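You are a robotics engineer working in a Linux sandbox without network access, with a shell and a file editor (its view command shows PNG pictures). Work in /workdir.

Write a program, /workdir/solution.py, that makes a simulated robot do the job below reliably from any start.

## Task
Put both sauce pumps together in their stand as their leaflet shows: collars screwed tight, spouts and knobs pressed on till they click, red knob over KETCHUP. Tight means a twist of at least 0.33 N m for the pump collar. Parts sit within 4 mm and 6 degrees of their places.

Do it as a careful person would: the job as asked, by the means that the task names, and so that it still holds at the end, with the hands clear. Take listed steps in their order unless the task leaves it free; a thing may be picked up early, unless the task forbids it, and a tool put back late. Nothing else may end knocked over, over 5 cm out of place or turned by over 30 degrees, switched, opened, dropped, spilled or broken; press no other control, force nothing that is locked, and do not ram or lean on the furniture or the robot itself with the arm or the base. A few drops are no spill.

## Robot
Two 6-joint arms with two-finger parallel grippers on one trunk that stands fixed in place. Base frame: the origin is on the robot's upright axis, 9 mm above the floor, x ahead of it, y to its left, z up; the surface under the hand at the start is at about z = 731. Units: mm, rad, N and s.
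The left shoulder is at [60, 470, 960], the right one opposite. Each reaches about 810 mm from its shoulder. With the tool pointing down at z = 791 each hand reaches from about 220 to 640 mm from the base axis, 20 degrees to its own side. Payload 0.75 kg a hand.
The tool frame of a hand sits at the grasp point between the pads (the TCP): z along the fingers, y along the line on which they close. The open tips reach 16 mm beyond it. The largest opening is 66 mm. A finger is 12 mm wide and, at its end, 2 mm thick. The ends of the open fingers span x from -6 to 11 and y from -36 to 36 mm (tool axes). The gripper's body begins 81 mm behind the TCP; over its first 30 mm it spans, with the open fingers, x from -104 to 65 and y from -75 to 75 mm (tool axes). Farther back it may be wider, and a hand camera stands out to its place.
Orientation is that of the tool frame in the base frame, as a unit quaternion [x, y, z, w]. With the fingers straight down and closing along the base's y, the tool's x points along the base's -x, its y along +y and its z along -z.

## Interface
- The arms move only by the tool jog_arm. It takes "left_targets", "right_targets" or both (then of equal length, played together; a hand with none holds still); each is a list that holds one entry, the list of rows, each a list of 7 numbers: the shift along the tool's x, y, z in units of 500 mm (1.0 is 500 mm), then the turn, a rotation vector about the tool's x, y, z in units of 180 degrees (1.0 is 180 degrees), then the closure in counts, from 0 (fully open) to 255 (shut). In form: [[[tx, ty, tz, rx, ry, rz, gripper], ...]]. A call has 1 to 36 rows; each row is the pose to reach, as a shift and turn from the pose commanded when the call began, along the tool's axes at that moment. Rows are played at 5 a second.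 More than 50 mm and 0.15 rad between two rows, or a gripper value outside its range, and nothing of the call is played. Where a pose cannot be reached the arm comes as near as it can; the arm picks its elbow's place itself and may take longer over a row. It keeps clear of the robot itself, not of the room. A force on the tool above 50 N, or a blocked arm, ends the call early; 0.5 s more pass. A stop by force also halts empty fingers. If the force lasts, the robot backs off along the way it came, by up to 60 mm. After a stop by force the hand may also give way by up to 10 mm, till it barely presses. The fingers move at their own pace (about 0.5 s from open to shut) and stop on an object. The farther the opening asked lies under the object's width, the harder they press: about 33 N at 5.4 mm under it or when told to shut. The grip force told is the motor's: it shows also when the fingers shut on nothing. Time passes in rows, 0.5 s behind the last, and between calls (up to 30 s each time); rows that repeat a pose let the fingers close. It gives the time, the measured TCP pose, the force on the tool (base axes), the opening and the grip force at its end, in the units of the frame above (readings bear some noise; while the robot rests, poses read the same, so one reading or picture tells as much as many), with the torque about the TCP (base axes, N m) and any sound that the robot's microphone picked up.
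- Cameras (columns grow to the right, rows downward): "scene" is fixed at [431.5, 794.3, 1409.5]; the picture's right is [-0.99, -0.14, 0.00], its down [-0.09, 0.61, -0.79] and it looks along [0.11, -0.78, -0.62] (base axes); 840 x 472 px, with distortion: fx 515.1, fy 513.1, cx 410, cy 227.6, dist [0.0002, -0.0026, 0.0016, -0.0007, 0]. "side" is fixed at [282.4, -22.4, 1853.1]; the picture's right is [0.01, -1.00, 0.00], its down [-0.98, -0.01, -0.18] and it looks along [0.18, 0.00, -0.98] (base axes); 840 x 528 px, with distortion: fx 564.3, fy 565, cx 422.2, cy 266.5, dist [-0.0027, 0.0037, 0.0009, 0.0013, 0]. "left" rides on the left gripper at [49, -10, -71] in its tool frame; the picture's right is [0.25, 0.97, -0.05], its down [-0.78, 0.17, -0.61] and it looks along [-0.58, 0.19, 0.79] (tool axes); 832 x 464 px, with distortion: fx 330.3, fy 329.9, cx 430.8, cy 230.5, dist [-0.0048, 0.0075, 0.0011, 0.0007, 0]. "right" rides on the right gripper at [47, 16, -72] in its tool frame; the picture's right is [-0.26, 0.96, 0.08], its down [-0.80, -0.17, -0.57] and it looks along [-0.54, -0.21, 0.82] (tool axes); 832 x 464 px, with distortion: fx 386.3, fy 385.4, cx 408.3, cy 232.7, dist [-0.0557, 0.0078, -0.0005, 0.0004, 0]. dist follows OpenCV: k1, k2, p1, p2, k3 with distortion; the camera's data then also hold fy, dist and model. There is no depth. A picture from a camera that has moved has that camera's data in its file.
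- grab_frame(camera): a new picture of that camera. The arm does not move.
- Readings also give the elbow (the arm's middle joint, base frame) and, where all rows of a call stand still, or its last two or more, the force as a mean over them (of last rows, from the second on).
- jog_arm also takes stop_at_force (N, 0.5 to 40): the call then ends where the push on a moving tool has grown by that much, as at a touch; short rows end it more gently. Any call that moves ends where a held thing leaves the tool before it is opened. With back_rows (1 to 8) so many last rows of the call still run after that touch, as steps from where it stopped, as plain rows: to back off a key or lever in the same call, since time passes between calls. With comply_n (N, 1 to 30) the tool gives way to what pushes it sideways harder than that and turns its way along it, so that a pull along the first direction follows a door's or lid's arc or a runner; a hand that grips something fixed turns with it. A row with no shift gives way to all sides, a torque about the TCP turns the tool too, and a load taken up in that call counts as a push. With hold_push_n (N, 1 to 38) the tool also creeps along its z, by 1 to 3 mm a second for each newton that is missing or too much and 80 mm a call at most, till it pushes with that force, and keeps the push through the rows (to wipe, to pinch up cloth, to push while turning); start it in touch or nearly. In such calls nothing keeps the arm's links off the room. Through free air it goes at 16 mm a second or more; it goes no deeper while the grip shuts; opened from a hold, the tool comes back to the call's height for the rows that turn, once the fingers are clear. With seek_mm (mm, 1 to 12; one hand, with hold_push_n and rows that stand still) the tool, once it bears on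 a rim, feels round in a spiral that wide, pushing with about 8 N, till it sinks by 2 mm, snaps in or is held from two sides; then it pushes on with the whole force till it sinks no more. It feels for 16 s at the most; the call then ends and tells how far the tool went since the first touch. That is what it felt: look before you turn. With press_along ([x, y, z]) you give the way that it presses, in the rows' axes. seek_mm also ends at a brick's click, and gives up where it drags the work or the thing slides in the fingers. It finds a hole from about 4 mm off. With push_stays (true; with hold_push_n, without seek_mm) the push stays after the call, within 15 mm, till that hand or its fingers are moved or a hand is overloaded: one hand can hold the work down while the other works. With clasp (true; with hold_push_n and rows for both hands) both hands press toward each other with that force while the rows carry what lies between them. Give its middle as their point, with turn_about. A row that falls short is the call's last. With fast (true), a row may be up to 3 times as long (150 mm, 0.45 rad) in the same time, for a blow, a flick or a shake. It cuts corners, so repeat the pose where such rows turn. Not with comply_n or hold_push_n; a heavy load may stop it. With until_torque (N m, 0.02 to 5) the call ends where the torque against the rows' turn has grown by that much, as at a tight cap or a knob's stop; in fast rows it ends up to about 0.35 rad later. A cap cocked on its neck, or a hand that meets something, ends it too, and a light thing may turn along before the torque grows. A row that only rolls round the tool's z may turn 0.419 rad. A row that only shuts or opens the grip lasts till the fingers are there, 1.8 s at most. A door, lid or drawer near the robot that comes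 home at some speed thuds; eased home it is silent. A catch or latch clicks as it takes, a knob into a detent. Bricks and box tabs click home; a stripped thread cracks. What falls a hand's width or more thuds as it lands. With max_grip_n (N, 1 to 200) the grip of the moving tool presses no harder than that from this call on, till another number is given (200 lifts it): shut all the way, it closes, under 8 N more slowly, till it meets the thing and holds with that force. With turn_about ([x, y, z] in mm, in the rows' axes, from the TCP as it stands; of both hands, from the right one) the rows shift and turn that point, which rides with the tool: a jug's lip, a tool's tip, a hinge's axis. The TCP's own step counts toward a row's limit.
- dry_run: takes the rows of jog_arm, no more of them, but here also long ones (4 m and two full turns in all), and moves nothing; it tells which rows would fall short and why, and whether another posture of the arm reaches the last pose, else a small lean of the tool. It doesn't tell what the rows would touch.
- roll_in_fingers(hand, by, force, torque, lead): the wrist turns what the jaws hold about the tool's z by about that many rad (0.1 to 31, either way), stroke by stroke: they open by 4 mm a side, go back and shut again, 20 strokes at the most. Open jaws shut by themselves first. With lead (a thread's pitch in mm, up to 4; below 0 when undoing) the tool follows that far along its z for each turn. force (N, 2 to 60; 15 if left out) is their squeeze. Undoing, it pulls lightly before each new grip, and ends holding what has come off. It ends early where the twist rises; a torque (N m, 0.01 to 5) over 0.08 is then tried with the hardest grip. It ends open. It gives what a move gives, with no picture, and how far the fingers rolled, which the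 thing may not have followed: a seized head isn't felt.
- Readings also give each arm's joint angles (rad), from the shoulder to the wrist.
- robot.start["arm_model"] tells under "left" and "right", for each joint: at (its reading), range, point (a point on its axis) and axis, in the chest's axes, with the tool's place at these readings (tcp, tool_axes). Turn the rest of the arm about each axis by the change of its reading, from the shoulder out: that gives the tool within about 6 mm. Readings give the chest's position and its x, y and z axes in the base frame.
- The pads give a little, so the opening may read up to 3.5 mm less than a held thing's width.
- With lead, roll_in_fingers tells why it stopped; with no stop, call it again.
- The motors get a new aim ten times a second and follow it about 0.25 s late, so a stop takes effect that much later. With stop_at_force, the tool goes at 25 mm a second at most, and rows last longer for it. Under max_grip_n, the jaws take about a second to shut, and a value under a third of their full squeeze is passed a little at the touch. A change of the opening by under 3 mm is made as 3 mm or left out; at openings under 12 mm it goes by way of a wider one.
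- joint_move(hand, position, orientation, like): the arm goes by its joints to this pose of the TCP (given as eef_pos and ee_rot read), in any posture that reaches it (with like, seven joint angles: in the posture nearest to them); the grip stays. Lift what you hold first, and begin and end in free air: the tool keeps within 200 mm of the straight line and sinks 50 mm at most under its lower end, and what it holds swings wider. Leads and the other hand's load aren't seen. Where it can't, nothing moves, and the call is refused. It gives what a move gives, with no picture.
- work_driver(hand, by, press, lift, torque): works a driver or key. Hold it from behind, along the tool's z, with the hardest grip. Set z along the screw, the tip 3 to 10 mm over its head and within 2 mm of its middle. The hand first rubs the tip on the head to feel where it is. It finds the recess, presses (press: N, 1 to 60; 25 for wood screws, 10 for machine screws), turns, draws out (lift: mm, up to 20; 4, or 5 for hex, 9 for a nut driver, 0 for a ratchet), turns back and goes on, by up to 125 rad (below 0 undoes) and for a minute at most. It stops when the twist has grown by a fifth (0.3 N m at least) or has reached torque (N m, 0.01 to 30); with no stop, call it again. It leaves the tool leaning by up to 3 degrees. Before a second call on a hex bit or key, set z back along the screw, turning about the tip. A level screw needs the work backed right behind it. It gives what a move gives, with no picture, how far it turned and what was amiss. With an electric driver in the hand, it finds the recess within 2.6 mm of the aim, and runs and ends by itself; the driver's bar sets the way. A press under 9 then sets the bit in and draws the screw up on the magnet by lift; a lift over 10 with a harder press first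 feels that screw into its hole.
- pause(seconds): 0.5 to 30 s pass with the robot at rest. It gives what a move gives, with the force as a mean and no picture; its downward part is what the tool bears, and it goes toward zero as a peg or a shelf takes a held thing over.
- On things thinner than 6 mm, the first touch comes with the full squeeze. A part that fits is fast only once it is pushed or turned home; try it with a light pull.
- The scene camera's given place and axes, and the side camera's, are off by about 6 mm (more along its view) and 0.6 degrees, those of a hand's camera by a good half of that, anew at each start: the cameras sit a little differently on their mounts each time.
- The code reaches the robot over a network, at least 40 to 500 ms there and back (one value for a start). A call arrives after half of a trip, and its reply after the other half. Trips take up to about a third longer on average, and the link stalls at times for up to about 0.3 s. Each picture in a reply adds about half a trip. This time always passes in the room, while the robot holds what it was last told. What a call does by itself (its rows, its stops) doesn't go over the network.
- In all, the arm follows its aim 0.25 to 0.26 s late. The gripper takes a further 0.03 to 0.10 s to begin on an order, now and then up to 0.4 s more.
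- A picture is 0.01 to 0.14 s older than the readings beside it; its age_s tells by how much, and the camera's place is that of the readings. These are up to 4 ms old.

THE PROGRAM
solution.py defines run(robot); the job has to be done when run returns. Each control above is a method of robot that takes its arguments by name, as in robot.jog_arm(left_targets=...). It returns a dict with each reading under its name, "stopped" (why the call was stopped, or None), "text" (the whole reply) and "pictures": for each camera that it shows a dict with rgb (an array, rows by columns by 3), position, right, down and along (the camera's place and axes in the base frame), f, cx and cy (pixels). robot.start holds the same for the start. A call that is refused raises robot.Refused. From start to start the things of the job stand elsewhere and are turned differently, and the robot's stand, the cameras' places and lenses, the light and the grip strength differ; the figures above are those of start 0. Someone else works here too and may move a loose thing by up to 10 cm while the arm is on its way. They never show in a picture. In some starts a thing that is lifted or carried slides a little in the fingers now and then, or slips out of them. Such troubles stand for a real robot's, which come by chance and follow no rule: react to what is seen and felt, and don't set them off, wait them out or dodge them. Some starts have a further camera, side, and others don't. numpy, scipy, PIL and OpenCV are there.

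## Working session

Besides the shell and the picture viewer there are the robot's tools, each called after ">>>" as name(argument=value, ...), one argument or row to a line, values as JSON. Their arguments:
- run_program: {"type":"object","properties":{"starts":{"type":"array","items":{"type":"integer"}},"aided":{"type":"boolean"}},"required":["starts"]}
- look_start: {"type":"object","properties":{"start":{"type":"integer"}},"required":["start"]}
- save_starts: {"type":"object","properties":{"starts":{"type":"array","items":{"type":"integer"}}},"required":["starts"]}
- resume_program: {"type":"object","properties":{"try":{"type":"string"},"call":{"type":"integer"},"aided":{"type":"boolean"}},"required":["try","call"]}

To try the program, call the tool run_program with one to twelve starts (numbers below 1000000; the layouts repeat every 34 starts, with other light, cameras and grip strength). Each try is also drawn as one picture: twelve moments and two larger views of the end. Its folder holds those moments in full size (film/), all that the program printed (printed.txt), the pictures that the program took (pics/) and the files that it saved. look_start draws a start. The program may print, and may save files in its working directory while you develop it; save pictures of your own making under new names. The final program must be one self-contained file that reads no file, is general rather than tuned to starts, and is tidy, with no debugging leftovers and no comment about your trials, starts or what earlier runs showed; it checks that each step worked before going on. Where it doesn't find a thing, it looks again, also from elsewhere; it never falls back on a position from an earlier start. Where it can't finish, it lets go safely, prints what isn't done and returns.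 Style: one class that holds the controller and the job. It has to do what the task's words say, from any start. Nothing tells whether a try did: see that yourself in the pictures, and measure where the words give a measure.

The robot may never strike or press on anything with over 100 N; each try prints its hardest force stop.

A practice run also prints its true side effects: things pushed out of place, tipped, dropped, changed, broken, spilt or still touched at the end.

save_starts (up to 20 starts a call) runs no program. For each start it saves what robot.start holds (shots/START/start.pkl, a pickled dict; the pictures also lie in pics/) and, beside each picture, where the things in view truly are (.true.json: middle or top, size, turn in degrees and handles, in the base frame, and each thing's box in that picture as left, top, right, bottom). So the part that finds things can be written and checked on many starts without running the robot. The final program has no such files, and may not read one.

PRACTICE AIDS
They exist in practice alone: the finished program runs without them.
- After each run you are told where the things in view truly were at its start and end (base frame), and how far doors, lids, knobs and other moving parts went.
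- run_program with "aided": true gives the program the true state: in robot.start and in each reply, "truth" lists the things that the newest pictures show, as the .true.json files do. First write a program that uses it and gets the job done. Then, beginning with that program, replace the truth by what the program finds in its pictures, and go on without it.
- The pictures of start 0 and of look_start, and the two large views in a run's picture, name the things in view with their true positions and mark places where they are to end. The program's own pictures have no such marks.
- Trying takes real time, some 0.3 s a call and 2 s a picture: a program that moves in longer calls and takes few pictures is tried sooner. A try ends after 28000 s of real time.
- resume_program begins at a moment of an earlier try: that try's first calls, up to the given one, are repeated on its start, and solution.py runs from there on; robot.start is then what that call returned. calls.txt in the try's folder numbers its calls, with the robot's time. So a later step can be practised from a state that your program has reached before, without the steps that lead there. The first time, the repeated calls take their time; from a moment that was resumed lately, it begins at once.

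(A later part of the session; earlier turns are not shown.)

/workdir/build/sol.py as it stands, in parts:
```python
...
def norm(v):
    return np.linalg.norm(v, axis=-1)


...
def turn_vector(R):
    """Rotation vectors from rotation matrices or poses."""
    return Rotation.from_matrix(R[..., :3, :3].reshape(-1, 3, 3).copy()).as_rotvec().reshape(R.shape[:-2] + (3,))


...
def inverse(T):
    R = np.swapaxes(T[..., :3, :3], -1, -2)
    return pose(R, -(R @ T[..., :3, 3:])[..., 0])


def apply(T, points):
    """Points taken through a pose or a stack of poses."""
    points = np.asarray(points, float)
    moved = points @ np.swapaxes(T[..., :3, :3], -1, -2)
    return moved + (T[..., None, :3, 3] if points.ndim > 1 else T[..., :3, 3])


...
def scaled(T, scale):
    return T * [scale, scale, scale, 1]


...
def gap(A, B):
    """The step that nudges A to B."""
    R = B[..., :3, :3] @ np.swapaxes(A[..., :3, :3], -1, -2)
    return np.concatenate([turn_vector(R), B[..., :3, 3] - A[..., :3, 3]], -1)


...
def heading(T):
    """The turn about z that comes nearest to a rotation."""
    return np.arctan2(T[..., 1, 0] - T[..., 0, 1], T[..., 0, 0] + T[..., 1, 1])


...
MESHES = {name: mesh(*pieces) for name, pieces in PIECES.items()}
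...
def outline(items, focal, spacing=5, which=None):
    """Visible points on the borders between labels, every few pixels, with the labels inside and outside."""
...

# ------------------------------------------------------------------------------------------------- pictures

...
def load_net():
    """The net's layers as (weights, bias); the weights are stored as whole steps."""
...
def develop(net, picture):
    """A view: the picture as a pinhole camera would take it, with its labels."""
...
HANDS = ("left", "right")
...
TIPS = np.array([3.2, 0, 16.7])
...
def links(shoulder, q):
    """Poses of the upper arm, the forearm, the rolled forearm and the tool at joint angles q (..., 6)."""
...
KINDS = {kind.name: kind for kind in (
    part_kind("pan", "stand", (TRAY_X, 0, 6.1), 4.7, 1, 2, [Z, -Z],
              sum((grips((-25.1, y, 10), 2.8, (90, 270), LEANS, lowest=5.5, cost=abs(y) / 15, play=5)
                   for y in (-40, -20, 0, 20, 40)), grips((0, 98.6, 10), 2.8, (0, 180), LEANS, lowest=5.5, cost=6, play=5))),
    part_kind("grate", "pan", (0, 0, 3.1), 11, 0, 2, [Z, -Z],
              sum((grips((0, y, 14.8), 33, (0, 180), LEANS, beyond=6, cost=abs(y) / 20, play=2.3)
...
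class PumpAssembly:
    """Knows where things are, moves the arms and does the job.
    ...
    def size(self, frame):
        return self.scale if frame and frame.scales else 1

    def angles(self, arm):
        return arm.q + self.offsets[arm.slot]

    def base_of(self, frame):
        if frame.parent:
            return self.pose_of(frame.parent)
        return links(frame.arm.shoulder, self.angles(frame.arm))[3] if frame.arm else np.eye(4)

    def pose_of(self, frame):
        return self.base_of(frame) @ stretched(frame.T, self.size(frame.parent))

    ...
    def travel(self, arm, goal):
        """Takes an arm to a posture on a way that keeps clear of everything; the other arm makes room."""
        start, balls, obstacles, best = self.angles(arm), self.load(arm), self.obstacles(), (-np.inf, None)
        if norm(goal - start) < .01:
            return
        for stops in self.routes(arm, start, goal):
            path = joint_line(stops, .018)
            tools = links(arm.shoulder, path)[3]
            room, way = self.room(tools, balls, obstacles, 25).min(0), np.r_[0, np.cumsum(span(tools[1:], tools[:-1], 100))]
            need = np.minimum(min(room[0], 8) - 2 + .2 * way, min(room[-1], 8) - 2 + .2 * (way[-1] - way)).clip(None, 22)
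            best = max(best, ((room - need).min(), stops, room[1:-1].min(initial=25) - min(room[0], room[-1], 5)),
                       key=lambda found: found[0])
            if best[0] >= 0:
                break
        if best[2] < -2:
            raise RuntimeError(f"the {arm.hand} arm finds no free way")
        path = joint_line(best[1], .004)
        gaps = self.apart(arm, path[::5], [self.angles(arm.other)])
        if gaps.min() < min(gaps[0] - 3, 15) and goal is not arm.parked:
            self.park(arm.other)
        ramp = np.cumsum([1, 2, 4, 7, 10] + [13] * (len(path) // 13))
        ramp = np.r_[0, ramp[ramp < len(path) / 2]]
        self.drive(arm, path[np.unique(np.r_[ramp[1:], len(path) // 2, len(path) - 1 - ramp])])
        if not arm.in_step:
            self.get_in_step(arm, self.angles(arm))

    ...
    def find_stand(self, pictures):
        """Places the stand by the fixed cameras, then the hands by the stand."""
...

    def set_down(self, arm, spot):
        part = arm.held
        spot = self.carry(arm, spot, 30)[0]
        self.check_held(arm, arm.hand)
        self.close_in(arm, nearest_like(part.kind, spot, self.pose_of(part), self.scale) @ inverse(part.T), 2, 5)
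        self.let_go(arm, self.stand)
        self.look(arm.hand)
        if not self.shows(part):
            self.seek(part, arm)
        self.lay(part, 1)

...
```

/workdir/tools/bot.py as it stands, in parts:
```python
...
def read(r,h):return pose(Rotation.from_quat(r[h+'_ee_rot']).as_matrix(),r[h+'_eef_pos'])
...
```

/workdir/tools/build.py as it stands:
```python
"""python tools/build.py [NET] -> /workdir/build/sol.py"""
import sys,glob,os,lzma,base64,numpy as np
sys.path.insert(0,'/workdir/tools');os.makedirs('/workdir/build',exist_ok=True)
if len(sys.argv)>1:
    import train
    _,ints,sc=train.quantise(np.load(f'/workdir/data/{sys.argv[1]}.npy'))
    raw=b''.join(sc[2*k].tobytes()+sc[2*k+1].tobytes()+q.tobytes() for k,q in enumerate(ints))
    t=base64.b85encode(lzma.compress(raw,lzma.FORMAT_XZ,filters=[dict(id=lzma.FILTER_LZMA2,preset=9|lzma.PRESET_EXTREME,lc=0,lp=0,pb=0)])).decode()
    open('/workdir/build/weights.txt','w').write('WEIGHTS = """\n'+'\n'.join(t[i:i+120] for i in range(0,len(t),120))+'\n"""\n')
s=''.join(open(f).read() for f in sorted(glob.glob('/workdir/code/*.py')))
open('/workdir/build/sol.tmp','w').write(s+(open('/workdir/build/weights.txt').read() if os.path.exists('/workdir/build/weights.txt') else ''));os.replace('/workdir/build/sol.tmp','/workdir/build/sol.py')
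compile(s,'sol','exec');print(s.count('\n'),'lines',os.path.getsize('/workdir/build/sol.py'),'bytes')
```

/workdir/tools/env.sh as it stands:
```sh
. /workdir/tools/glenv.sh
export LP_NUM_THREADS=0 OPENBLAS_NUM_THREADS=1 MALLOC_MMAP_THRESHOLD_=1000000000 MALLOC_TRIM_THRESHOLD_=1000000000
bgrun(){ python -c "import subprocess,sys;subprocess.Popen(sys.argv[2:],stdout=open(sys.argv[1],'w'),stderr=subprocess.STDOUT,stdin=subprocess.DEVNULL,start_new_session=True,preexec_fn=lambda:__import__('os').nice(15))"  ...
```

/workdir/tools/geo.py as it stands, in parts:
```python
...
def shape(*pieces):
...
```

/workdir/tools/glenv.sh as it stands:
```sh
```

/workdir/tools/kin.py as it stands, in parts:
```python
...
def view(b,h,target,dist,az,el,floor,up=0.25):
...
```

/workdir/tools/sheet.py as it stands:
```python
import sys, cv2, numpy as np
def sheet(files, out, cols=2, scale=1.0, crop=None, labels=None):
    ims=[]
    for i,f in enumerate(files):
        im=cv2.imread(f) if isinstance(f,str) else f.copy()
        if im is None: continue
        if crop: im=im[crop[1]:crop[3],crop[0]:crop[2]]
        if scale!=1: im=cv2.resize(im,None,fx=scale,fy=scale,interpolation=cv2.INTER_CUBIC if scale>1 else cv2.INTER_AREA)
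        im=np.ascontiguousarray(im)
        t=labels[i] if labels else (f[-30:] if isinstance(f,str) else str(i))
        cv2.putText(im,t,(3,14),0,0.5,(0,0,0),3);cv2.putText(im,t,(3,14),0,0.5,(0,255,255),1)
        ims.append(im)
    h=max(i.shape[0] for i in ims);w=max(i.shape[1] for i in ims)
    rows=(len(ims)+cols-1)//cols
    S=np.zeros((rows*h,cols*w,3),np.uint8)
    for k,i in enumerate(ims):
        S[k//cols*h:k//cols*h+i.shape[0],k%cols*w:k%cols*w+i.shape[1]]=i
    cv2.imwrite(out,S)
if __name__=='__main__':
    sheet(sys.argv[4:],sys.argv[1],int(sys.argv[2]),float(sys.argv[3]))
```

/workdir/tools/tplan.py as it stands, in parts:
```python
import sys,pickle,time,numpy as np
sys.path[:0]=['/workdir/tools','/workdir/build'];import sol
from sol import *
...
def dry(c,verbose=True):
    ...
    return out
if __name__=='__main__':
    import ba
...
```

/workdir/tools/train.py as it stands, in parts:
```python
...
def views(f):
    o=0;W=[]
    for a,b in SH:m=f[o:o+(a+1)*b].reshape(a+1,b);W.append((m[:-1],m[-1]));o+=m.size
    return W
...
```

```bash
cd /workdir && cat > tools/dev.py <<'EOF'
"""Development wrapper: logs calls, looks and states. Options in /workdir/dev.json."""
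import sys,os,json,pickle,gzip,time,glob,traceback,shutil,functools,numpy as np
sys.path[:0]=['/workdir/build']
import sol
from sol import *
np.set_printoptions(precision=1,suppress=True,linewidth=170)
def desc(T):z=T[:3,2];return f'{T[:3,3]} t{np.degrees(np.arccos(np.clip(-z[2],-1,1))):.0f} a{np.degrees(np.arctan2(z[1],z[0])):.0f}'
def pdesc(T):return f'{T[:3,3]} tilt {np.degrees(np.arccos(np.clip(T[2,2],-1,1))):.1f} yaw {np.degrees(heading(T)):.1f}'
def short(v):
    if isinstance(v,Record):
        if hasattr(v,'hand'):return v.hand
        if hasattr(v,'kind'):return f'{v.kind.name}#{v.number}'
        if hasattr(v,'name'):return v.name
        if hasattr(v,'number'):return str(v.shape)
        return '{'+' '.join(f'{k}={short(x)}' for k,x in vars(v).items())+'}'
    if isinstance(v,np.ndarray):return desc(v) if v.shape==(4,4) else str(v) if v.size<8 else f'arr{v.shape}'
    if isinstance(v,(tuple,list)):return '('+','.join(short(x) for x in v[:6])+')'
    if isinstance(v,dict):return ','.join(map(str,v))
    if isinstance(v,float):return f'{v:.2f}'
    return str(v)
def save(c,path):
    d={k:v for k,v in vars(c).items() if k not in('robot','net')}
    with gzip.open(path,'wb',1) as f:pickle.dump(d,f)
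def load(path,robot=None,cls=None):
    c=object.__new__(cls or PumpAssembly);vars(c).update(pickle.load(gzip.open(path)));c.robot=robot;c.net=sol.load_net()
    for p in c.parts:p.kind=KINDS[p.kind.name]
    return c
class Logged:
    def __init__(s,robot,n=0):s.r=robot;s.start=robot.start;s.n=n;s.t=robot.start.get('time',0);s.f=open('trace.txt','w',1);s.depth=0;s.log=open('calls.pkl','wb');s.looks=open('looks.pkl','wb');s.pic={};s.truth=None
    def say(s,*a):print(f'{s.n:4} {s.t:6.1f} '+' '*s.depth,*a,file=s.f)
    def __getattr__(s,name):
        def call(**k):
            try:r=getattr(s.r,name)(**k)
            except s.r.Refused as e:s.say('REFUSED',name,e);raise
            s.n+=1;s.t=r.get('time',s.t)
            for cam in r.get('pictures') or {}:s.pic[cam]=s.n
            if r.get('truth'):s.truth=r['truth']
            pickle.dump((s.n,name,k,{a:b for a,b in r.items() if a!='pictures'}),s.log);s.log.flush()
            ex=[l for l in r['text'].split('\n') if 'ound' in l and 'round' not in l or 'heard' in l or 'microph' in l]
            if r.get('stopped') or ex:s.say('!!',r.get('stopped'),*ex)
            return r
        return s.r.Refused if name=='Refused' else call
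QUIET=set('''scale add_frame loosen size angles base_of pose_of in_world in_frame hang twists belief believe in_sight fit take_in look ground guesses lay note_pose note play drive reach
 room obstacles load apart routes grips_of crowding strain holds spots shows host_of seat_of stir check_grip check_held go_to make_room run'''.split())
class Dev(PumpAssembly):
    def take_in(c,pictures,*a,**k):
        t=time.process_time();r=super().take_in(pictures,*a,**k);R=c.robot
        frames=[(f.shape,c.pose_of(f),c.size(f),getattr(f,'fit',None),f.number,bool(f.parent and f.parent.arm)) for f in c.frames if f.shape and f.known]
        for name,v in zip(pictures,c.views[-len(pictures):]):
            pickle.dump(dict(n=R.pic.get(name,0),name=name,pic={k:x for k,x in pictures[name].items() if k!='rgb'},labels=cv2.imencode('.png',v.labels)[1],C=c.pose_of(v.camera),frames=frames,truth=R.truth,
                             offsets=c.offsets,tools={a.hand:(c.pose_of(a.tool),float(a.width),c.angles(a)) for a in c.arms}),R.looks)
        R.looks.flush();R.say('look',*pictures,f'stand {r:.2f}',' '.join(f'{p.kind.name[:3]}{p.number}:{p.fit:.2f}' for p in c.parts if p.fit is not None and (p.fit<.6 or p.parent.arm or p is getattr(c,'focus',None))),f'({time.process_time()-t:.1f}s)',
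                              *[f'held {pdesc(c.pose_of(a.held))}' for a in c.arms if a.held]);return r
def traced(name):
    f=getattr(PumpAssembly,name)
    def g(c,*a,**k):
        R=c.robot
        if name in OPT.get('keep',['put_in','insert','screw','press','seek','set_down','pick','tighten']):
            vs=c.views;c.views=[Record(**{**vars(v),'rgb':None}) for v in vs] if c.seated else vs;save(c,f'state_{R.n:04}_{name}.pkl');c.views=vs
        if name=='pick':c.focus=a[1]
        leaf=name in('glide','open_to','travel','get_in_step','find','plan','choose','redness')
        if not leaf:R.say(name,*map(short,a),*[f'{x}={short(y)}' for x,y in k.items()])
        R.depth+=1;t=time.process_time()
        try:r=f(c,*a,**k)
        except Exception as e:R.say('xx',name,repr(e)[:200]);raise
        finally:R.depth-=1
        t=time.process_time()-t;t=f'({t:.1f}s)' if t>.3 else ''
        if name=='glide':e=gap(a[1],c.pose_of(a[0].tool));R.say(name,a[0].hand,desc(a[1]),'err',e[3:],np.degrees(e[:3]),'F',a[0].force,'Mz',a[0].moment[2],'w',a[0].width,*map(short,k.values()))
        elif name=='open_to':R.say(name,a[0].hand,short(float(a[1])),'->',a[0].width)
        elif name in('travel','get_in_step'):R.say(name,a[0].hand,desc(c.pose_of(a[0].tool)),'err',gap(links(a[0].shoulder,a[1])[3],c.base_of(a[0].tool))[3:],t)
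        elif name=='find':R.say(name,short(a[0]),r,f'{a[0].fit:.2f}',pdesc(c.pose_of(a[0])),t)
        elif leaf:R.say(name,*map(short,a),'->',short(r),t)
        elif r is not None and name not in('carry',):R.say(' ->',short(r))
        return r
    return g
OPT=json.load(open('/workdir/dev.json')) if os.path.exists('/workdir/dev.json') else {}
for n,f in vars(PumpAssembly).items():
    if callable(f) and n not in QUIET and n not in OPT.get('quiet',[]) and not n.startswith('_') and not isinstance(f,staticmethod):setattr(Dev,n,traced(n))
def run(robot):
    t0=time.process_time();open('code.py.txt','w').write(open('/workdir/build/sol.py').read().split('\nWEIGHTS = ')[0])
    if robot.start.get('time',0)>0:
        here=os.getcwd().split('_start')[1].split('_')[0]
        path=[p for p in OPT['states'] if p.split('_start')[1].split('/')[0].split('_')[0]==here][0];R=Logged(robot,int(path.split('state_')[1][:4]));c=load('/workdir/runs/'+path,R,Dev)
    else:R=Logged(robot);c=Dev(R)
    try:
        if OPT.get('script'):exec(open('/workdir/'+OPT['script']).read(),{**globals(),'c':c,'R':R})
        else:c.run()
    except Exception:R.say(traceback.format_exc());print(traceback.format_exc()[-400:])
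    save(c,f'state_{R.n:04}_end.pkl');print(f'calls {R.n} time {R.t:.0f} cpu {time.process_time()-t0:.0f} seated {len(c.seated)}')
EOF
cat > solution.py <<'EOF'
import sys
sys.path[:0] = ['/workdir/tools']


def run(robot):
    import dev
    dev.run(robot)
EOF
cat > tools/view.py <<'EOF'
"""python tools/view.py RUN N[:cam][,N..] [zoom=part#|held|shape] [mode=o|r|l] [cols=3] [r=60] [px=400]"""
import sys,glob,pickle,numpy as np,cv2
sys.path[:0]=['/workdir/tools','/workdir/build']
from sol import *
from sheet import sheet
PAL=np.random.default_rng(3).integers(40,255,(256,3)).astype('u1');PAL[0]=0;PAL[1]=(30,70,30);PAL[3]=70;PAL[255]=0
def items_of(path):
    out=[]
    with open(path,'rb') as f:
        while 1:
            try:out.append(pickle.load(f))
            except Exception:return out
def folder(r):return r if '/' in r else glob.glob(f'/workdir/runs/{r}')[0] if glob.glob(f'/workdir/runs/{r}') else sorted(glob.glob(f'/workdir/runs/{r.replace("_","_start")}' if '_' in r else f'/workdir/runs/{r}_*')+glob.glob(f'/workdir/runs/{r.replace("_","_start")}_*'))[0]
def undist(bgr,p):
    real,ideal=(np.array([[p['f'],0,p['cx']],[0,fy,p['cy']],[0,0,1]]) for fy in(p.get('fy',p['f']),p['f']))
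    return cv2.remap(bgr,*cv2.initUndistortRectifyMap(real,np.array(p.get('dist',np.zeros(5)),float),None,ideal,bgr.shape[1::-1],cv2.CV_32FC1),cv2.INTER_CUBIC,borderMode=cv2.BORDER_REPLICATE)
def image(d,k):return undist(cv2.imread(f"{d}/pics/{k['n']:03}_{k['name']}.png"),k['pic'])
def draw(bgr,k,mode='o',zoom=None,r=60,px=400):
    p=k['pic'];Ci=inverse(k['C']);f=p['f'];cen=np.array([p['cx'],p['cy']]);h,w=bgr.shape[:2];ang=np.arctan2(p['right'][2],-p['down'][2])
    if mode=='l':bgr=PAL[k['labels'] if k['labels'].ndim==2 and k['labels'].shape[1]>1 else cv2.imdecode(k['labels'],0)]
    A=np.eye(3)[:2];size=(w,h)
    if k['name'] in HANDS and abs(ang)>np.pi/2:A=np.array([[-1.,0,w-1],[0,-1,h-1]])
    if zoom is not None:
        if zoom=='tips':P=apply(Ci@min(k['tools'].values(),key=lambda t:np.abs(apply(Ci@t[0],TIPS)[:2]).sum()/max(apply(Ci@t[0],TIPS)[2],1))[0],TIPS)
        elif ',' in zoom:P=apply(Ci,np.array(eval(zoom),float))
        else:
            g=[x for x in k['frames'] if x[0]!='finger' and(zoom=='held' and x[5] or str(x[4])==zoom or x[0]==zoom)]
            P=min((apply(scaled(Ci@x[1],x[2]),MESHES[x[0]].middle) for x in g),key=lambda P:norm(P[:2])+1e3*(P[2]<0)) if g else np.array([0,0,100.])
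        m=P[:2]/P[2]*f+cen;s=px/2/(r*f/P[2]);A=cv2.getRotationMatrix2D(tuple(m),np.degrees(ang),s);A[:,2]+=px/2-m;size=(px,px)
    im=cv2.warpAffine(bgr,A,size,flags=cv2.INTER_NEAREST if mode=='l' else cv2.INTER_CUBIC)
    if mode!='r':
        e=outline([(MESHES[x[0]],scaled(Ci@x[1],x[2])) for x in k['frames']],f,3 if zoom is None else 5/s);uv=(e.P[:,:2]/e.P[:,2:]*f+cen)@A[:,:2].T+A[:,2]
        for (u,v),i in zip(uv,e.item):
            if 0<=u<size[0]-1 and 0<=v<size[1]-1:im[round(v):round(v)+1+(zoom is not None),round(u):round(u)+1+(zoom is not None)]=(255,255,255) if mode=='l' else (255,0,255) if k['frames'][i][0] in KINDS else (0,255,255)
    return im
if __name__=='__main__':
    d=folder(sys.argv[1]);K=items_of(d+'/looks.pkl');o=dict(a.split('=') for a in sys.argv[3:]);ims=[];lab=[]
    for t in sys.argv[2].split(','):
        n,_,cam=t.partition(':');a,_,b=n.partition('-')
        for k in K:
            if int(a)<=k['n']<=int(b or a) and k['name'].startswith(cam):
                for m in o.get('mode','o'):ims.append(draw(image(d,k),k,m,o.get('zoom'),float(o.get('r',60)),int(o.get('px',400))));lab.append(f"{k['n']} {k['name']}")
    sheet(ims,'/workdir/v/a.png',min(len(ims),int(o.get('cols',4 if 'zoom' in o else 2))),float(o.get('scale',1)),labels=lab)
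EOF
sleep 560; ls data | wc -l
```

```text
32
```

```bash
sleep 500; cat /tmp/train11.log /tmp/train12.log
```

```text
545 [2.2547 0.    ] 92
1048 [1.9158 0.    ] 180
1549 [1.7804 0.    ] 263
454 [2.5015 0.    ] 90
951 [1.9551 0.    ] 179
1451 [1.8188 0.    ] 261
1949 [1.6729 0.    ] 342
```

```bash
sleep 540; tail -n 3 /tmp/train11.log; cd /workdir && . tools/env.sh && python tools/build.py n1 && cat > tools/tseg.py <<'EOF'
import sys,pickle,time,json,numpy as np,cv2
sys.path[:0]=['/workdir/tools','/workdir/build']
from sol import *
from view import PAL
from sheet import sheet
net=load_net();ims=[]
for f in sys.argv[1:]:
    p=json.load(open(f[:-3]+'json'));p['rgb']=cv2.imread(f)[...,::-1];t=time.process_time();v=develop(net,p);print(time.process_time()-t)
    a,b=v.rgb[...,::-1],PAL[v.labels]
    if p['down'][2]>0:a,b=a[::-1,::-1],b[::-1,::-1]
    ims+=[a,b]
sheet(ims,'/workdir/v/a.png',2,1)
EOF
python tools/tseg.py runs/010_start10/pics/005_left.png shots/3/pics/000_scene.png
```

```text
4054 [1.495 0.   ] 677
4557 [1.4713 0.    ] 758
5059 [1.4466 0.    ] 839
1457 lines 404991 bytes
0.197837683
0.16995001100000007
```

View /workdir/v/a.png

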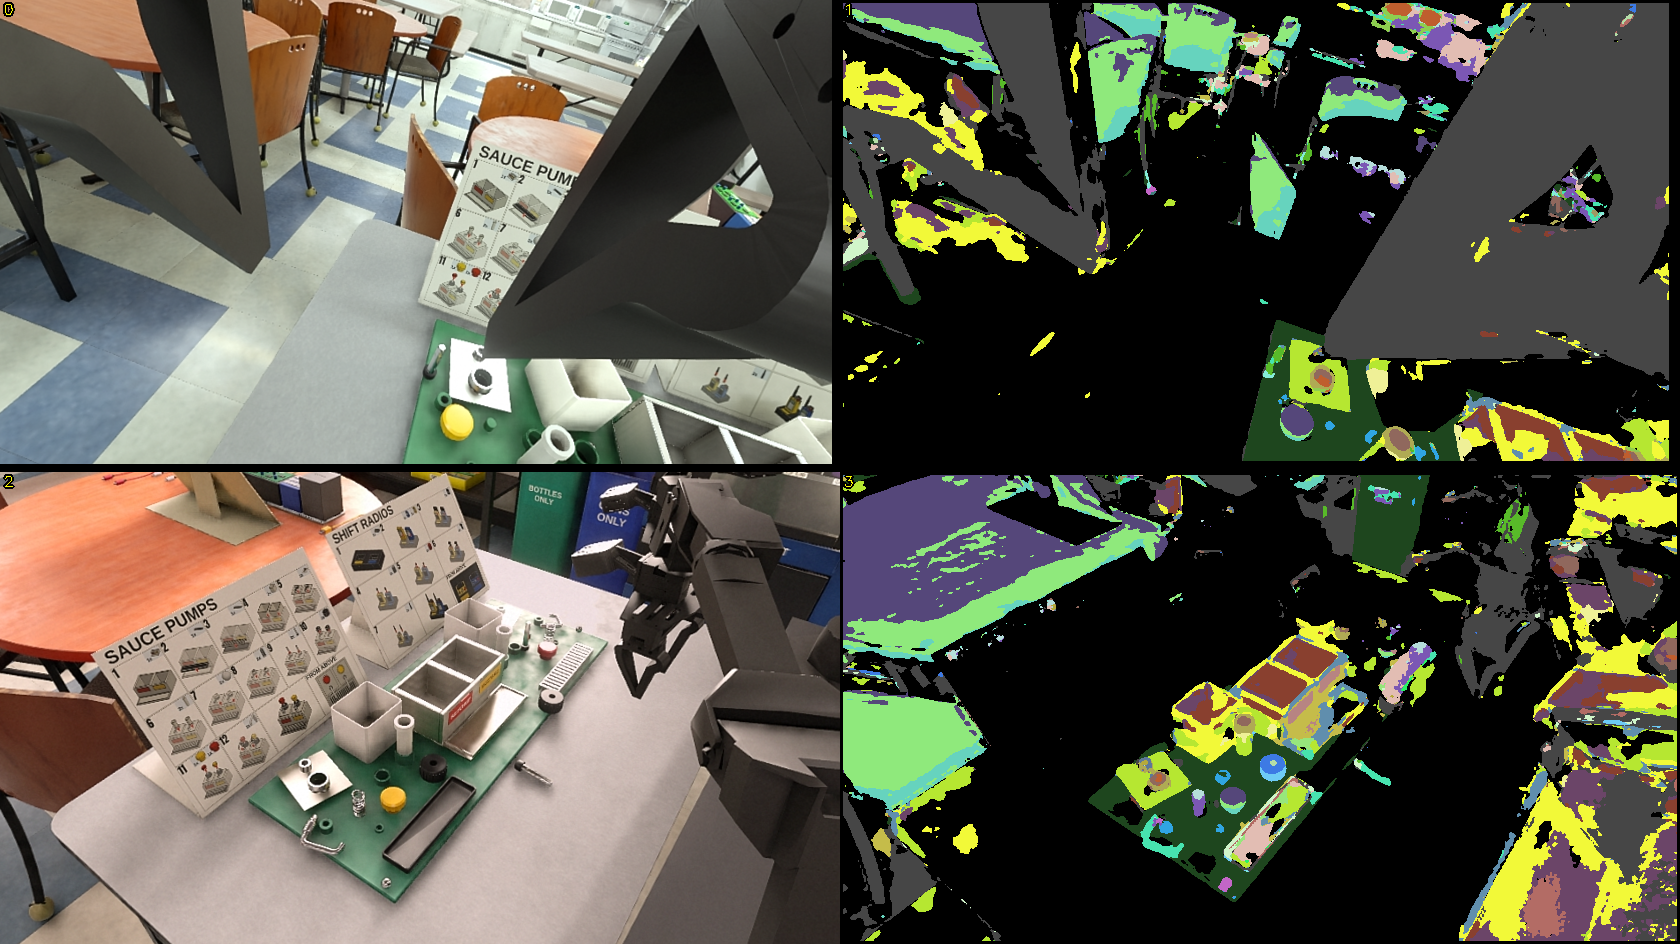

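```bash
cd /workdir && . tools/env.sh && cat > tools/tstand.py <<'EOF'
import sys,pickle,time,json,numpy as np,cv2
sys.path[:0]=['/workdir/tools','/workdir/build']
from sol import *
import view
from sheet import sheet
np.set_printoptions(precision=1,suppress=True,linewidth=150)
S=json.load(open('/workdir/tools/scales.json'));ims=[]
for n in map(int,sys.argv[1:]):
    st=pickle.load(open(f'/workdir/shots/{n}/start.pkl','rb'));c=PumpAssembly(Record(start=st));t=time.process_time();ok=c.find_stand(st['pictures'])
    print(n,ok,c.stand.T[:3,3],np.degrees(turn_vector(c.stand.T)),f'{c.scale:.3f} {S[str(n)]/1.04:.3f}',np.degrees(c.offsets[1:]),f'{time.process_time()-t:.1f}s')
    if len(sys.argv)<4:
      for name,p in st['pictures'].items():
        k=dict(name=name,pic=p,C=c.pose_of(c.cameras[name]),frames=[(f.shape,c.pose_of(f),c.size(f)) for f in c.frames if f.shape])
        ims.append(view.draw(view.undist(np.ascontiguousarray(p['rgb'][...,::-1]),p),k))
if ims:sheet(ims,'/workdir/v/a.png',2,1)
EOF
python tools/tstand.py 6; tail -n 1 /tmp/train11.log
```

```text
5059 [1.4466 0.    ] 839Traceback (most recent call last):
  File "/workdir/tools/tstand.py", line 10, in <module>
    print(n,ok,c.stand.T[:3,3],np.degrees(turn_vector(c.stand.T)),f'{c.scale:.3f} {S[str(n)]/1.04:.3f}',np.degrees(c.offsets[1:]),f'{time.process_time()-t:.1f}s')
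                                                                                   ~^^^^^^^^
TypeError: list indices must be integers or slices, not str
```

```bash
cd /workdir && . tools/env.sh && sed -i 's/S\[str(n)\]/S[n]/' tools/tstand.py && python tools/tstand.py 0 1 2 3 6
```

```text
0 False [602.3 -55.5 736. ] [-0.   0.  -4.6] 1.006 0.947 [-0.7 -0.4 -0.2 -3.1 -0.3 -2.7  0.4 -0.6 -0.2 -0.8  1.8 -2.3] 1.3s
1 False [586.5 -52.9 761.9] [ 0.  -0.  -0.8] 0.950 0.958 [ 0.2  0.2  0.2  3.3  0.4 -2.1  0.2 -0.2 -0.   2.9  0.2  1.1] 1.2s
2 False [ 562.3 -127.5  752.9] [ 0.   0.  -6.7] 0.962 0.972 [-0.3 -0.1 -0.   2.7 -1.1  1.6 -0.2 -0.1 -0.1  1.4 -0.   0.2] 1.2s
3 False [631.8 -25.2 745. ] [ 0.  -0.   2.1] 0.939 0.936 [ 0.7  0.2  0.1 -0.8  1.   3.4  0.6 -0.   0.1 -2.  -0.2 -1.1] 1.3s
6 False [566.8 -28.2 753.4] [0. 0. 1.] 0.985 0.982 [-0.2  0.5  0.2 -0.1 -0.6  1.   0.  -0.3 -0.  -0.9  2.1 -4.2] 1.3s
```

```bash
kill -- -$(cat /tmp/bash_jobs.1000/414ac6db63cd/pid); cd /workdir; cat >> tools/env.sh <<'EOF'
waittrain(){ for i in $(seq 1 114); do pgrep -f "python3.13 tools/train.py" >/dev/null || break; sleep 5; done; }
EOF
. tools/env.sh; waittrain; tail -n 22 /tmp/train11.log | awk 'NR%3==1'
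```

```text
6062 [1.4208 0.    ] 999
7565 [1.3822 0.    ] 1239
9072 [1.3274 0.    ] 1473
10575 [1.2433 0.    ] 1697
12081 [1.1998 0.    ] 1934
13585 [1.1203 0.    ] 2156
15090 [1.0772 0.    ] 2375
16593 [1.0072 0.    ] 2607
```

```bash
cd /workdir; . tools/env.sh; waittrain
```

```text
(no output)
```

```bash
cd /workdir; . tools/env.sh; waittrain
```

```text
(no output)
```

```bash
cd /workdir; . tools/env.sh; waittrain; tail -n 19 /tmp/train11.log | awk 'NR%3==1'; python tools/build.py n1; ls runs/006_start3/pics | grep png | tr '\n' ' '; python tools/tseg.py runs/006_start3/pics/$(ls runs/006_start3/pics | grep left.png | sed -n 3p) shots/3/pics/000_scene.png
```

```text
16593 [1.0072 0.    ] 2607
18096 [0.9558 0.    ] 2854
19603 [0.8914 0.    ] 3089
21105 [0.8015 0.    ] 3325
22605 [0.7691 0.    ] 3553
24109 [0.7314 0.    ] 3776
25612 [0.6756 0.    ] 3985
1457 lines 406040 bytes
000_left.png 000_right.png 000_scene.png 000_side.png 004_scene.png 005_side.png 007_left.png 010_left.png 012_left.png 015_left.png 017_left.png 020_left.png 023_left.png 025_left.png 028_left.png 030_left.png 032_left.png 035_left.png 037_left.png 040_left.png 042_left.png 045_left.png 047_left.png 050_left.png 053_left.png 055_left.png 058_left.png 060_left.png 063_left.png 066_left.png 068_left.png 071_left.png 073_left.png 076_left.png 078_left.png 080_left.png 083_left.png 085_left.png 087_left.png 091_right.png 094_right.png 096_right.png 098_right.png 100_right.png 103_right.png 105_right.png 108_right.png 110_right.png 113_right.png 115_right.png 117_right.png 119_right.png 122_right.png 124_right.png 126_right.png 129_right.png 131_right.png 133_right.png 136_right.png 138_right.png 140_right.png 143_right.png 145_right.png 147_right.png 150_right.png 152_right.png 154_right.png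 156_right.png 159_right.png 161_right.png 0.19894570300000003
0.15720403100000002
```

View /workdir/v/a.png

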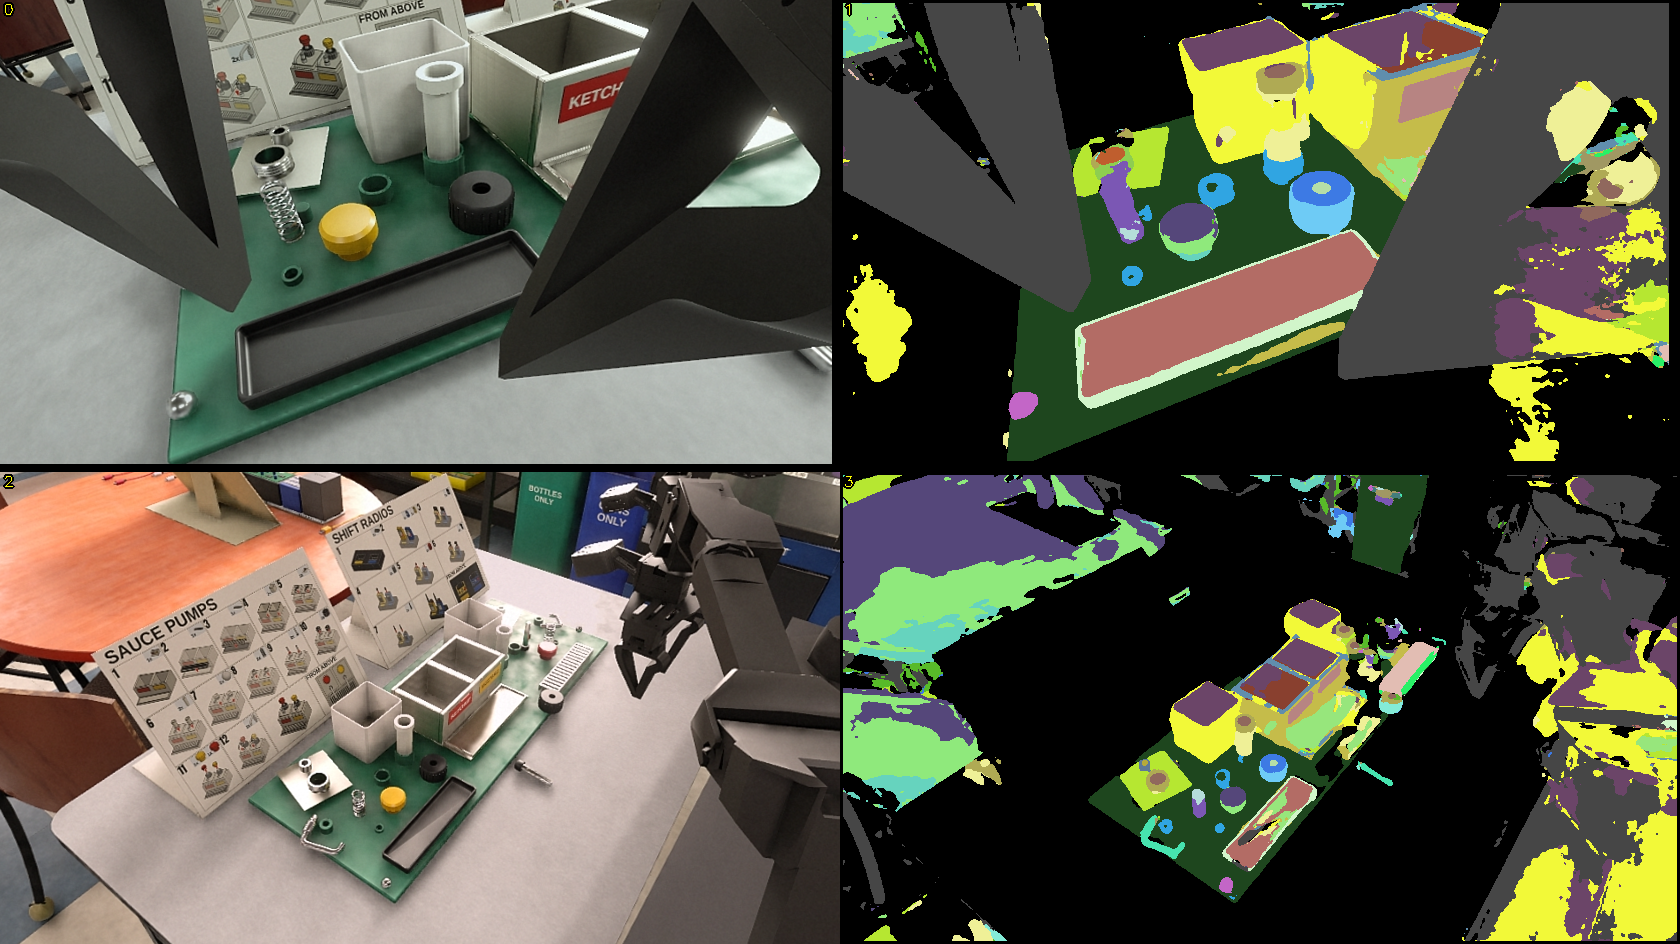

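```bash
cd /workdir; . tools/env.sh; grep -n -i "yaw" tools/*.py | cut -c1-260 | head; sed -n 150,170p tools/render.py | cut -c1-330; python - <<'EOF'
import pickle,glob
for f in sorted(glob.glob('runs/*/log.pkl')):
    try:d=pickle.load(open(f,'rb'))
    except Exception as e:print(f,e);continue
    e=d[1] if isinstance(d,list) and len(d)>1 else d
    print(f,len(d),len(glob.glob(f[:-7]+'pics/*.png')),(list(e.keys())[:14] if isinstance(e,dict) else [type(x).__name__ for x in e]))
EOF
ls shots/3 shots/3/pics; ls runs/006_start3/pics | grep -c true
```

```text
tools/bot.py:6:def tool(yaw,tilt,p,roll=0):return pose(about(Z,yaw*DEG)@about(Y,-tilt*DEG)@np.diag([-1.,1,-1])@about(Z,roll*DEG),p)
tools/dev.py:8:def pdesc(T):return f'{T[:3,3]} tilt {np.degrees(np.arccos(np.clip(T[2,2],-1,1))):.1f} yaw {np.degrees(heading(T)):.1f}'
tools/geo.py:126:        R=rz(np.radians(t['yaw']+dy));out.append([n,pose(R,np.array(t['centre'])-R@S[n].mid*s)])
    for l in range(5):
        D,H,W=a.shape[:3];glTexImage3D(GL_TEXTURE_3D,l,GL_RGBA8,W,H,D,0,GL_RGBA,GL_UNSIGNED_BYTE,a)
        if l<4:b=cv2.resize(a.reshape(D*H,W,4),None,fx=.5,fy=.5,interpolation=cv2.INTER_AREA).reshape(D//2,2,-1);a=cv2.addWeighted(b[:,0],.5,b[:,1],.5,0).reshape(D//2,H//2,W//2,4)
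    glTexParameteri(GL_TEXTURE_3D,GL_TEXTURE_MAX_LEVEL,4);glUseProgram(PS);glUniform3f(U(PS,'v0'),*v0);glUniform3f(U(PS,'vs'),*(1/(np.array(VD)*cell)));glUniform1f(U(PS,'cell'),cell)
def draw(p,G,items,C,f,cx,cy,w,h):
    Pm=np.array([[2*f/w,0,2*(cx+.5)/w-1,0],[0,2*f/h,2*(cy+.5)/h-1,0],[0,0,1.002,-10],[0,0,1,0]]);I=inverse(C);glUseProgram(p);glUniformMatrix4fv(U(p,'VP'),1,True,(Pm@I).astype('f'))
    glEnable(GL_DEPTH_TEST);glClear(GL_COLOR_BUFFER_BIT|GL_DEPTH_BUFFER_BIT);pl=unit(np.array([Pm[3]+Pm[0],Pm[3]-Pm[0],Pm[3]+Pm[1],Pm[3]-Pm[1]])[:,:3])
    for k,T,y in items:
        if (pl@apply(I@T,LAB[k].middle)).min()<-LAB[k].radius*1.1:continue
        glUniformMatrix4fv(U(p,'M'),1,True,T.astype('f'))
        if k=='knob' and p==PG:glUniform1i(U(p,'yellow'),y)
        glBindVertexArray(G[k][0]);glDrawArrays(GL_TRIANGLES,0,G[k][1])
def setup(w,h,ss=1.5):
    W,H=int(w*ss),int(h*ss);FB.update(g=fbo((0,1,2),W,H,GL_RGBA32F),s=fbo((7,),W,H,GL_RGBA32F),l=fbo((8,),w,h,GL_RGBA8),w=w,h=h,ss=ss)
def labels(items,C,f,cx,cy):
    w,h=FB['w'],FB['h'];glBindFramebuffer(GL_FRAMEBUFFER,FB['l']);glViewport(0,0,w,h);draw(PL,GL_,items,C,f,cx,cy,w,h)
    return np.frombuffer(glReadPixels(0,0,w,h,GL_RGBA,GL_UNSIGNED_BYTE),'u1').reshape(h,w,4)[...,0].copy()
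def colour(items,look,C,f,cx,cy):
    w,h,ss=FB['w'],FB['h'],FB['ss'];W,H=int(w*ss),int(h*ss);glBindFramebuffer(GL_FRAMEBUFFER,FB['g']);glViewport(0,0,W,H);glUseProgram(PG)
    glUniform4fv(U(PG,'mats'),16,look.mats.astype('f'));glUniform3f(U(PG,'seed'),*look.seed);glUniform1f(U(PG,'cloud'),look.cloud);glUniform1i(U(PG,'atlas'),5);glUniform1i(U(PG,'noise'),6);draw(PG,GV,items,C,f,cx,cy,w,h)
    glBindFramebuffer(GL_FRAMEBUFFER,FB['s']);glDisable(GL_DEPTH_TEST);glUseProgram(PS);glActiveTexture(GL_TEXTURE3);glBindTexture(GL_TEXTURE_2D,ENV[look.env])
runs/006_start3/log.pkl 66 70 ['cam', 'tag', 'pic', 'r', 'cmd']
runs/006_start6/log.pkl 72 76 ['cam', 'tag', 'pic', 'r', 'cmd']
runs/008_start6/log.pkl 50 54 ['cam', 'tag', 'pic', 'r', 'cmd']
runs/009_start6/log.pkl 28 32 ['cam', 'tag', 'pic', 'r', 'cmd']
runs/010_start10/log.pkl 72 76 ['cam', 'tag', 'pic', 'r', 'cmd']
runs/010_start17/log.pkl 70 74 ['cam', 'tag', 'pic', 'r', 'cmd']
runs/010_start23/log.pkl 70 74 ['cam', 'tag', 'pic', 'r', 'cmd']
runs/012_start6/log.pkl 2 4 ['list', 'list']
runs/013_start1/log.pkl 91 4 ['dict', 'dict']
runs/013_start3/log.pkl 91 4 ['dict', 'dict']
runs/013_start6/log.pkl 91 4 ['dict', 'dict']
shots/3:
pics
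start.pkl

shots/3/pics:
000_left.json
000_left.png
000_left.true.json
000_right.json
000_right.png
000_right.true.json
000_scene.json
000_scene.png
000_scene.true.json
000_side.json
000_side.png
000_side.true.json
0
```

```bash
cd /workdir; cat tools/synth.py | cut -c1-420 | tail -n 62
```

```text
    for n,(k,s) in enumerate(order):
        if n<stage:T=shifted(seat(k,s),off[s]*(n>1))
        else:
            h=np.array(HOME[k])*[1,1 if n<2 else s]
            if k in('barrel','ball','spring','plunger','spout') and P(.25):T=pose(about(Z,Un(0,6.28)),(*h,3.5*(k=='ball')))
            else:
                for t in range(60):
                    xy=h+G(0,12+t,2) if P(.5) or k in('jar','lid') and P(.7) else np.array([Un(-260,60),Un(-440,440)]);T=rest(k,xy);f=foot(k,T)
                    if f[:,0,0].max()<155 and all(cv2.intersectConvexConvex(f,u)[0]<1 for u in used+held):break
            used.append(foot(k,T))
        parts.append([k,T,int(k=='knob' and s==(-1 if n<stage else ky))])
    n=min(stage,19) if P(.8) else rng.integers(min(stage,19),20);k,s=order[n];side=s if P(.8) else -s;T=parts[n][1];mode=rng.choice(['pick','lift','place','done'],p=[.33,.17,.4,.1])
    if n>stage:mode='pick'
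    if mode in('place','done') and stage<20:T=shifted(seat(k,s),off[s])
    if mode=='place':
        up=dict(jar=80,barrel=85,ball=90,spring=75,plunger=20,collar=Un(0,75),knob=15,spout=14).get(k,5);T=nudged(T,np.r_[G(0,.05,3),G(0,4,2),up+abs(G(0,18))] if P(.75) else np.r_[G(0,.01,3),0,0,Un(0,up)])
    if mode=='lift':T=nudged(T,np.r_[G(0,.1 if P(.6) else .8,3),G(0,10,2),Un(50,160)] if P(.75) else np.zeros(6))
    parts[n][1]=T
    for t in range(12):
        H,w=grasp(k,T,side)
        if apply(H,MESHES['palm'].V)[:,2].min()>5:break
    w/=k_;focus=apply(T,MESHES[k].middle)
    if mode in('pick','done'):w=66 if P(.6) else min(66,w+Un(8,30));u=Un(0,1)**1.3;H=nudged(H@pose(at=-Z*u*150),G(0,1,6)*np.r_[[.15]*3,[30]*3]*u+[0,0,0,0,0,u*40])
    M=mount(side);hand=arm(H,w,M,side,base,k_);C=scaled(scaled(H,k_)@M,1/k_);cams=[('own',C@pose(turn(G(0,.06,3)),np.r_[G(0,4,2),Un(0,4)]*(j>0)),Un(295,435)) for j in range(3)]
    M2=mount(-side);az=side*Un(.1,1.9);el=Un(.05,1.3);d=Un(130,330);at=focus if mode!='place' else T[:3,3];eye=at-d*np.array([np.cos(az)*np.cos(el),np.sin(az)*np.cos(el),-np.sin(el)]);eye[2]=max(eye[2],Un(110,170))
    C2=aim(eye,at,np.pi+G(0,.6))@pose(turn([Un(-.1,.45),G(0,.15),0]));hand+=arm(C2@inverse(pose(M2[:3,:3],M2[:3,3]*k_)),66,M2,-side,base,k_);cams+=[('other',C2@pose(turn(G(0,.1,3)),np.r_[G(0,4,2),Un(0,4)]),Un(295,435)) for j in range(2)]
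    near=[apply(t,MESHES[kk].middle) for kk,t,_ in parts];near=[p for p in near if norm(p-focus)<170]
    for _ in range(2):
        at=near[rng.integers(len(near))];az=G(0,.9);el=Un(.35,1.5);cams.append(('free',aim(at-Un(130,480)*np.array([np.cos(az)*np.cos(el),np.sin(az)*np.cos(el),-np.sin(el)]),at,G(0,.5))@pose(turn([G(0,.2),G(0,.35),0])),Un(295,435)))
    far=[]
    if P(.4):far=[('far',aim(np.array([-150,Un(700,900)*(1 if P(.8) else -1),660])+G(0,[120,50,60]),np.array([-60,0,0.])+G(0,50,3),G(0,.05)),Un(470,600)),('far',aim(np.array([-300,0,1100])+G(0,[90,80,80]),np.array([-100,0,0.])+G(0,20,3),G(0,.05)),Un(500,640))]
    if far:far.append(far[rng.integers(2)])
    return items+[tuple(p) for p in parts]+hand,parts,focus,T,cams,far
def tone(a):
    a=np.maximum(a,0)*np.float32(np.exp(G(.3,.25))*np.clip(.2/(a[::8,::8].mean()+.01),.5,2.5)**Un(0,.6));p=np.float32(Un(2,4));a=a/(1+a**p)**(1/p);return (a**np.float32(1/2.2)*255+.5).astype('u1')
def upright(C,jit=0):return int(np.round((np.arctan2(C[2,0],-C[2,1])+jit)/(np.pi/2)))%4
def crops(size=256):
    items,parts,focus,T,cams,far=scene();look=Record(mats=materials());out=[];mid=np.array([apply(t,MESHES[k].middle) for k,t,_ in parts])
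    for group,centre,cell in((cams,focus,2.6),(far,np.array([-60.,0,0]),6.)):
        if group:voxels(items,look.mats,centre,cell)
        for j,(kind,C,f) in enumerate(group):
            c=apply(inverse(C),np.r_[[focus,T[:3,3]],mid]);u=c[:,:2]/c[:,2:]*f;ok=np.flatnonzero((c[:,2]>20)&(np.abs(u)<[430,250]).all(1))
            if kind!='far' and j in(0,3) and j//3 in ok:at=u[j//3]+G(0,35,2)
            elif len(ok) and P(.78):w=1/c[ok,2];at=u[rng.choice(ok,p=w/w.sum())]+G(0,55,2)
            else:at=Un(-1,1,2)*[400,220]
            at=np.clip(at,[-416+size/2-20,-232+size/2-30],[416-size/2+20,232-size/2+30]);cx,cy=size/2-at;lab=labels(items,C,f,cx,cy)
            top=np.bincount(lab.ravel()).max()/lab.size
            if top>.97 or top>.8 and P(.7) or (lab==L.robot).mean()>Un(.5,.95):continue
            lighting(look);k=upright(C,G(0,.12));out.append((np.rot90(tone(colour(items,look,C,f,cx,cy)),k),np.rot90(lab,k)))
    return out
if __name__=='__main__':
    setup(256,256)
    if len(sys.argv)<3:
        from sheet import sheet
        crops();t=time.time();o=[]
        while len(o)<42:o+=crops()
        print((time.time()-t)/len(o));sheet([a[...,::-1] for a,b in o[:42]],'v/a.png',7)
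    else:
        for b in range(int(sys.argv[2])):
            o=[]
            while len(o)<1000:o+=crops()
            np.save(f'/workdir/data/tmp{sys.argv[1]}.npy',np.array([np.dstack(x) for x in o[:1000]]));import os;os.rename(f'/workdir/data/tmp{sys.argv[1]}.npy',f'/workdir/data/syn_{sys.argv[1]}_{b}.npy')
```

```bash
cd /workdir; sed -n 118,128p tools/geo.py | cut -c1-300; grep -n "def arm" -A12 tools/synth.py | cut -c1-330; grep -n "LAB\b\|MESHES\[" tools/render.py | cut -c1-380 | head; python - <<'EOF'
import pickle
d=pickle.load(open('runs/010_start10/log.pkl','rb'));print(list(d[1]['r'].keys()));print([ (e['cam'],e['tag']) for e in d][:40:3])
EOF
```

```text
def scaled(T,s):M=T.copy();M[:3,:3]*=s;return M
TRUE={'drip pan':('pan',90),'drip grate':('grate',90),'pump barrel':('barrel',0),'valve ball':('ball',0),'pump spring':('spring',0),'pump plunger':('plunger',0),'sauce jar':('jar',90),'pump lid':('lid',90),'pump collar':('collar',0),'pump spout':('spout',90)}
def truth_parts(truth,S,s):
    out=[]
    for t in truth:
        if t['name'] not in TRUE:continue
        n,dy=TRUE[t['name']]
        if t['tilt']>3 and n!='ball':continue
        R=rz(np.radians(t['yaw']+dy));out.append([n,pose(R,np.array(t['centre'])-R@S[n].mid*s)])
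    return out
def draw(im,m,pic,c,col=(255,0,255)):
47:def arm(T,w,M,side,base,k):
48-    sh=base+[0,470*side,0];wr=apply(T,(0,0,-200*k));q,ok=joints(sh,T);up,fo,_,_=links(sh,q);fo=shifted(fo,wr-apply(fo,300*X));S=scaled(T,k)
49-    return [('finger',S@F,0) for F in finger_poses(w)]+[('palm',S,0),('cam',S@M,0),('forearm',fo,0),('upper arm',up,0)]
50-ORDER=[('pan',1),('grate',-1)]+[(k,s) for k in 'jar lid barrel ball spring plunger collar knob spout'.split() for s in(1,-1)]
51-def scene():
52-    PZ[1]=Un(88,114);PZ[-1]=PZ[1]+G(0,2);k_=Un(1,1.08);base=np.array([-Un(500,590),G(0,50),Un(200,230)]);lx=Un(158,178);I=np.eye(4);fl=rng.choice([-1,1])
53-    items=[(n,I,0) for n in FIXED]+[('table',pose(about(Z,G(0,.04)),(G(10,20),G(0,40),0)),0),('platform',pose(about(Z,G(0,.04)),base+[140,0,-130]),0),('leaf1',pose(about(Y,.52),(lx,Un(5,35),-7)),0),('leaf2',pose(about(Y,.52),(lx,-Un(5,35),-7)),0),('foot',pose(at=(lx,0,0)),0)]
54-    order=[(k,s if k in('pan','grate') else s*fl) for k,s in ORDER];stage=0 if P(.12) else rng.integers(0,21);parts=[]
55-    used=[foot('stand',I)];held=[foot(f'holder{n}',I) for n in range(10)];off={s:np.r_[G(0,1,2),0] for s in(1,-1)};ky=rng.choice([-1,1])
56-    for n,(k,s) in enumerate(order):
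57-        if n<stage:T=shifted(seat(k,s),off[s]*(n>1))
58-        else:
59-            h=np.array(HOME[k])*[1,1 if n<2 else s]
54:LAB={k:mesh(*v) for k,v in PIECES.items()}
55:for k in('palm','cam','platform'):LAB[k]=mesh(*[remat(p,L.robot) for p in VIS[k]])
56:for k in('table','leaf1','leaf2','foot'):LAB[k]=mesh(*[remat(p,0) for p in VIS[k]])
73:    GV[k]=vao(a);GL_[k]=vao(arrays(LAB[k],0)[0])
146:        if k not in PTS or np.abs(apply(T,LAB[k].middle)-centre)[:2].max()>80*cell+LAB[k].radius:continue
158:        if (pl@apply(I@T,LAB[k].middle)).min()<-LAB[k].radius*1.1:continue
['stopped', 'time', 'left_eef_pos', 'left_ee_rot', 'left_contact_force', 'left_mean force', 'left_moment', 'left_gripper_width', 'left_grasp_force', 'left_joint angles', 'left_elbow', 'right_eef_pos', 'right_ee_rot', 'right_contact_force', 'right_mean force', 'right_moment', 'right_gripper_width', 'right_grasp_force', 'right_joint angles', 'right_elbow', "left joints allow a turn about the tool's z of", 'chest position', 'chest axes', 'truth', 'taken']
[('left', 'room'), ('left', 'room'), ('left', 'room'), ('left', 'room'), ('left', 'room'), ('left', 'room'), ('left', 'room'), ('left', 'room'), ('left', 'room'), ('left', 'leaf'), ('left', 'leaf'), ('left', 'leaf'), ('right', 'room'), ('right', 'room')]
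```

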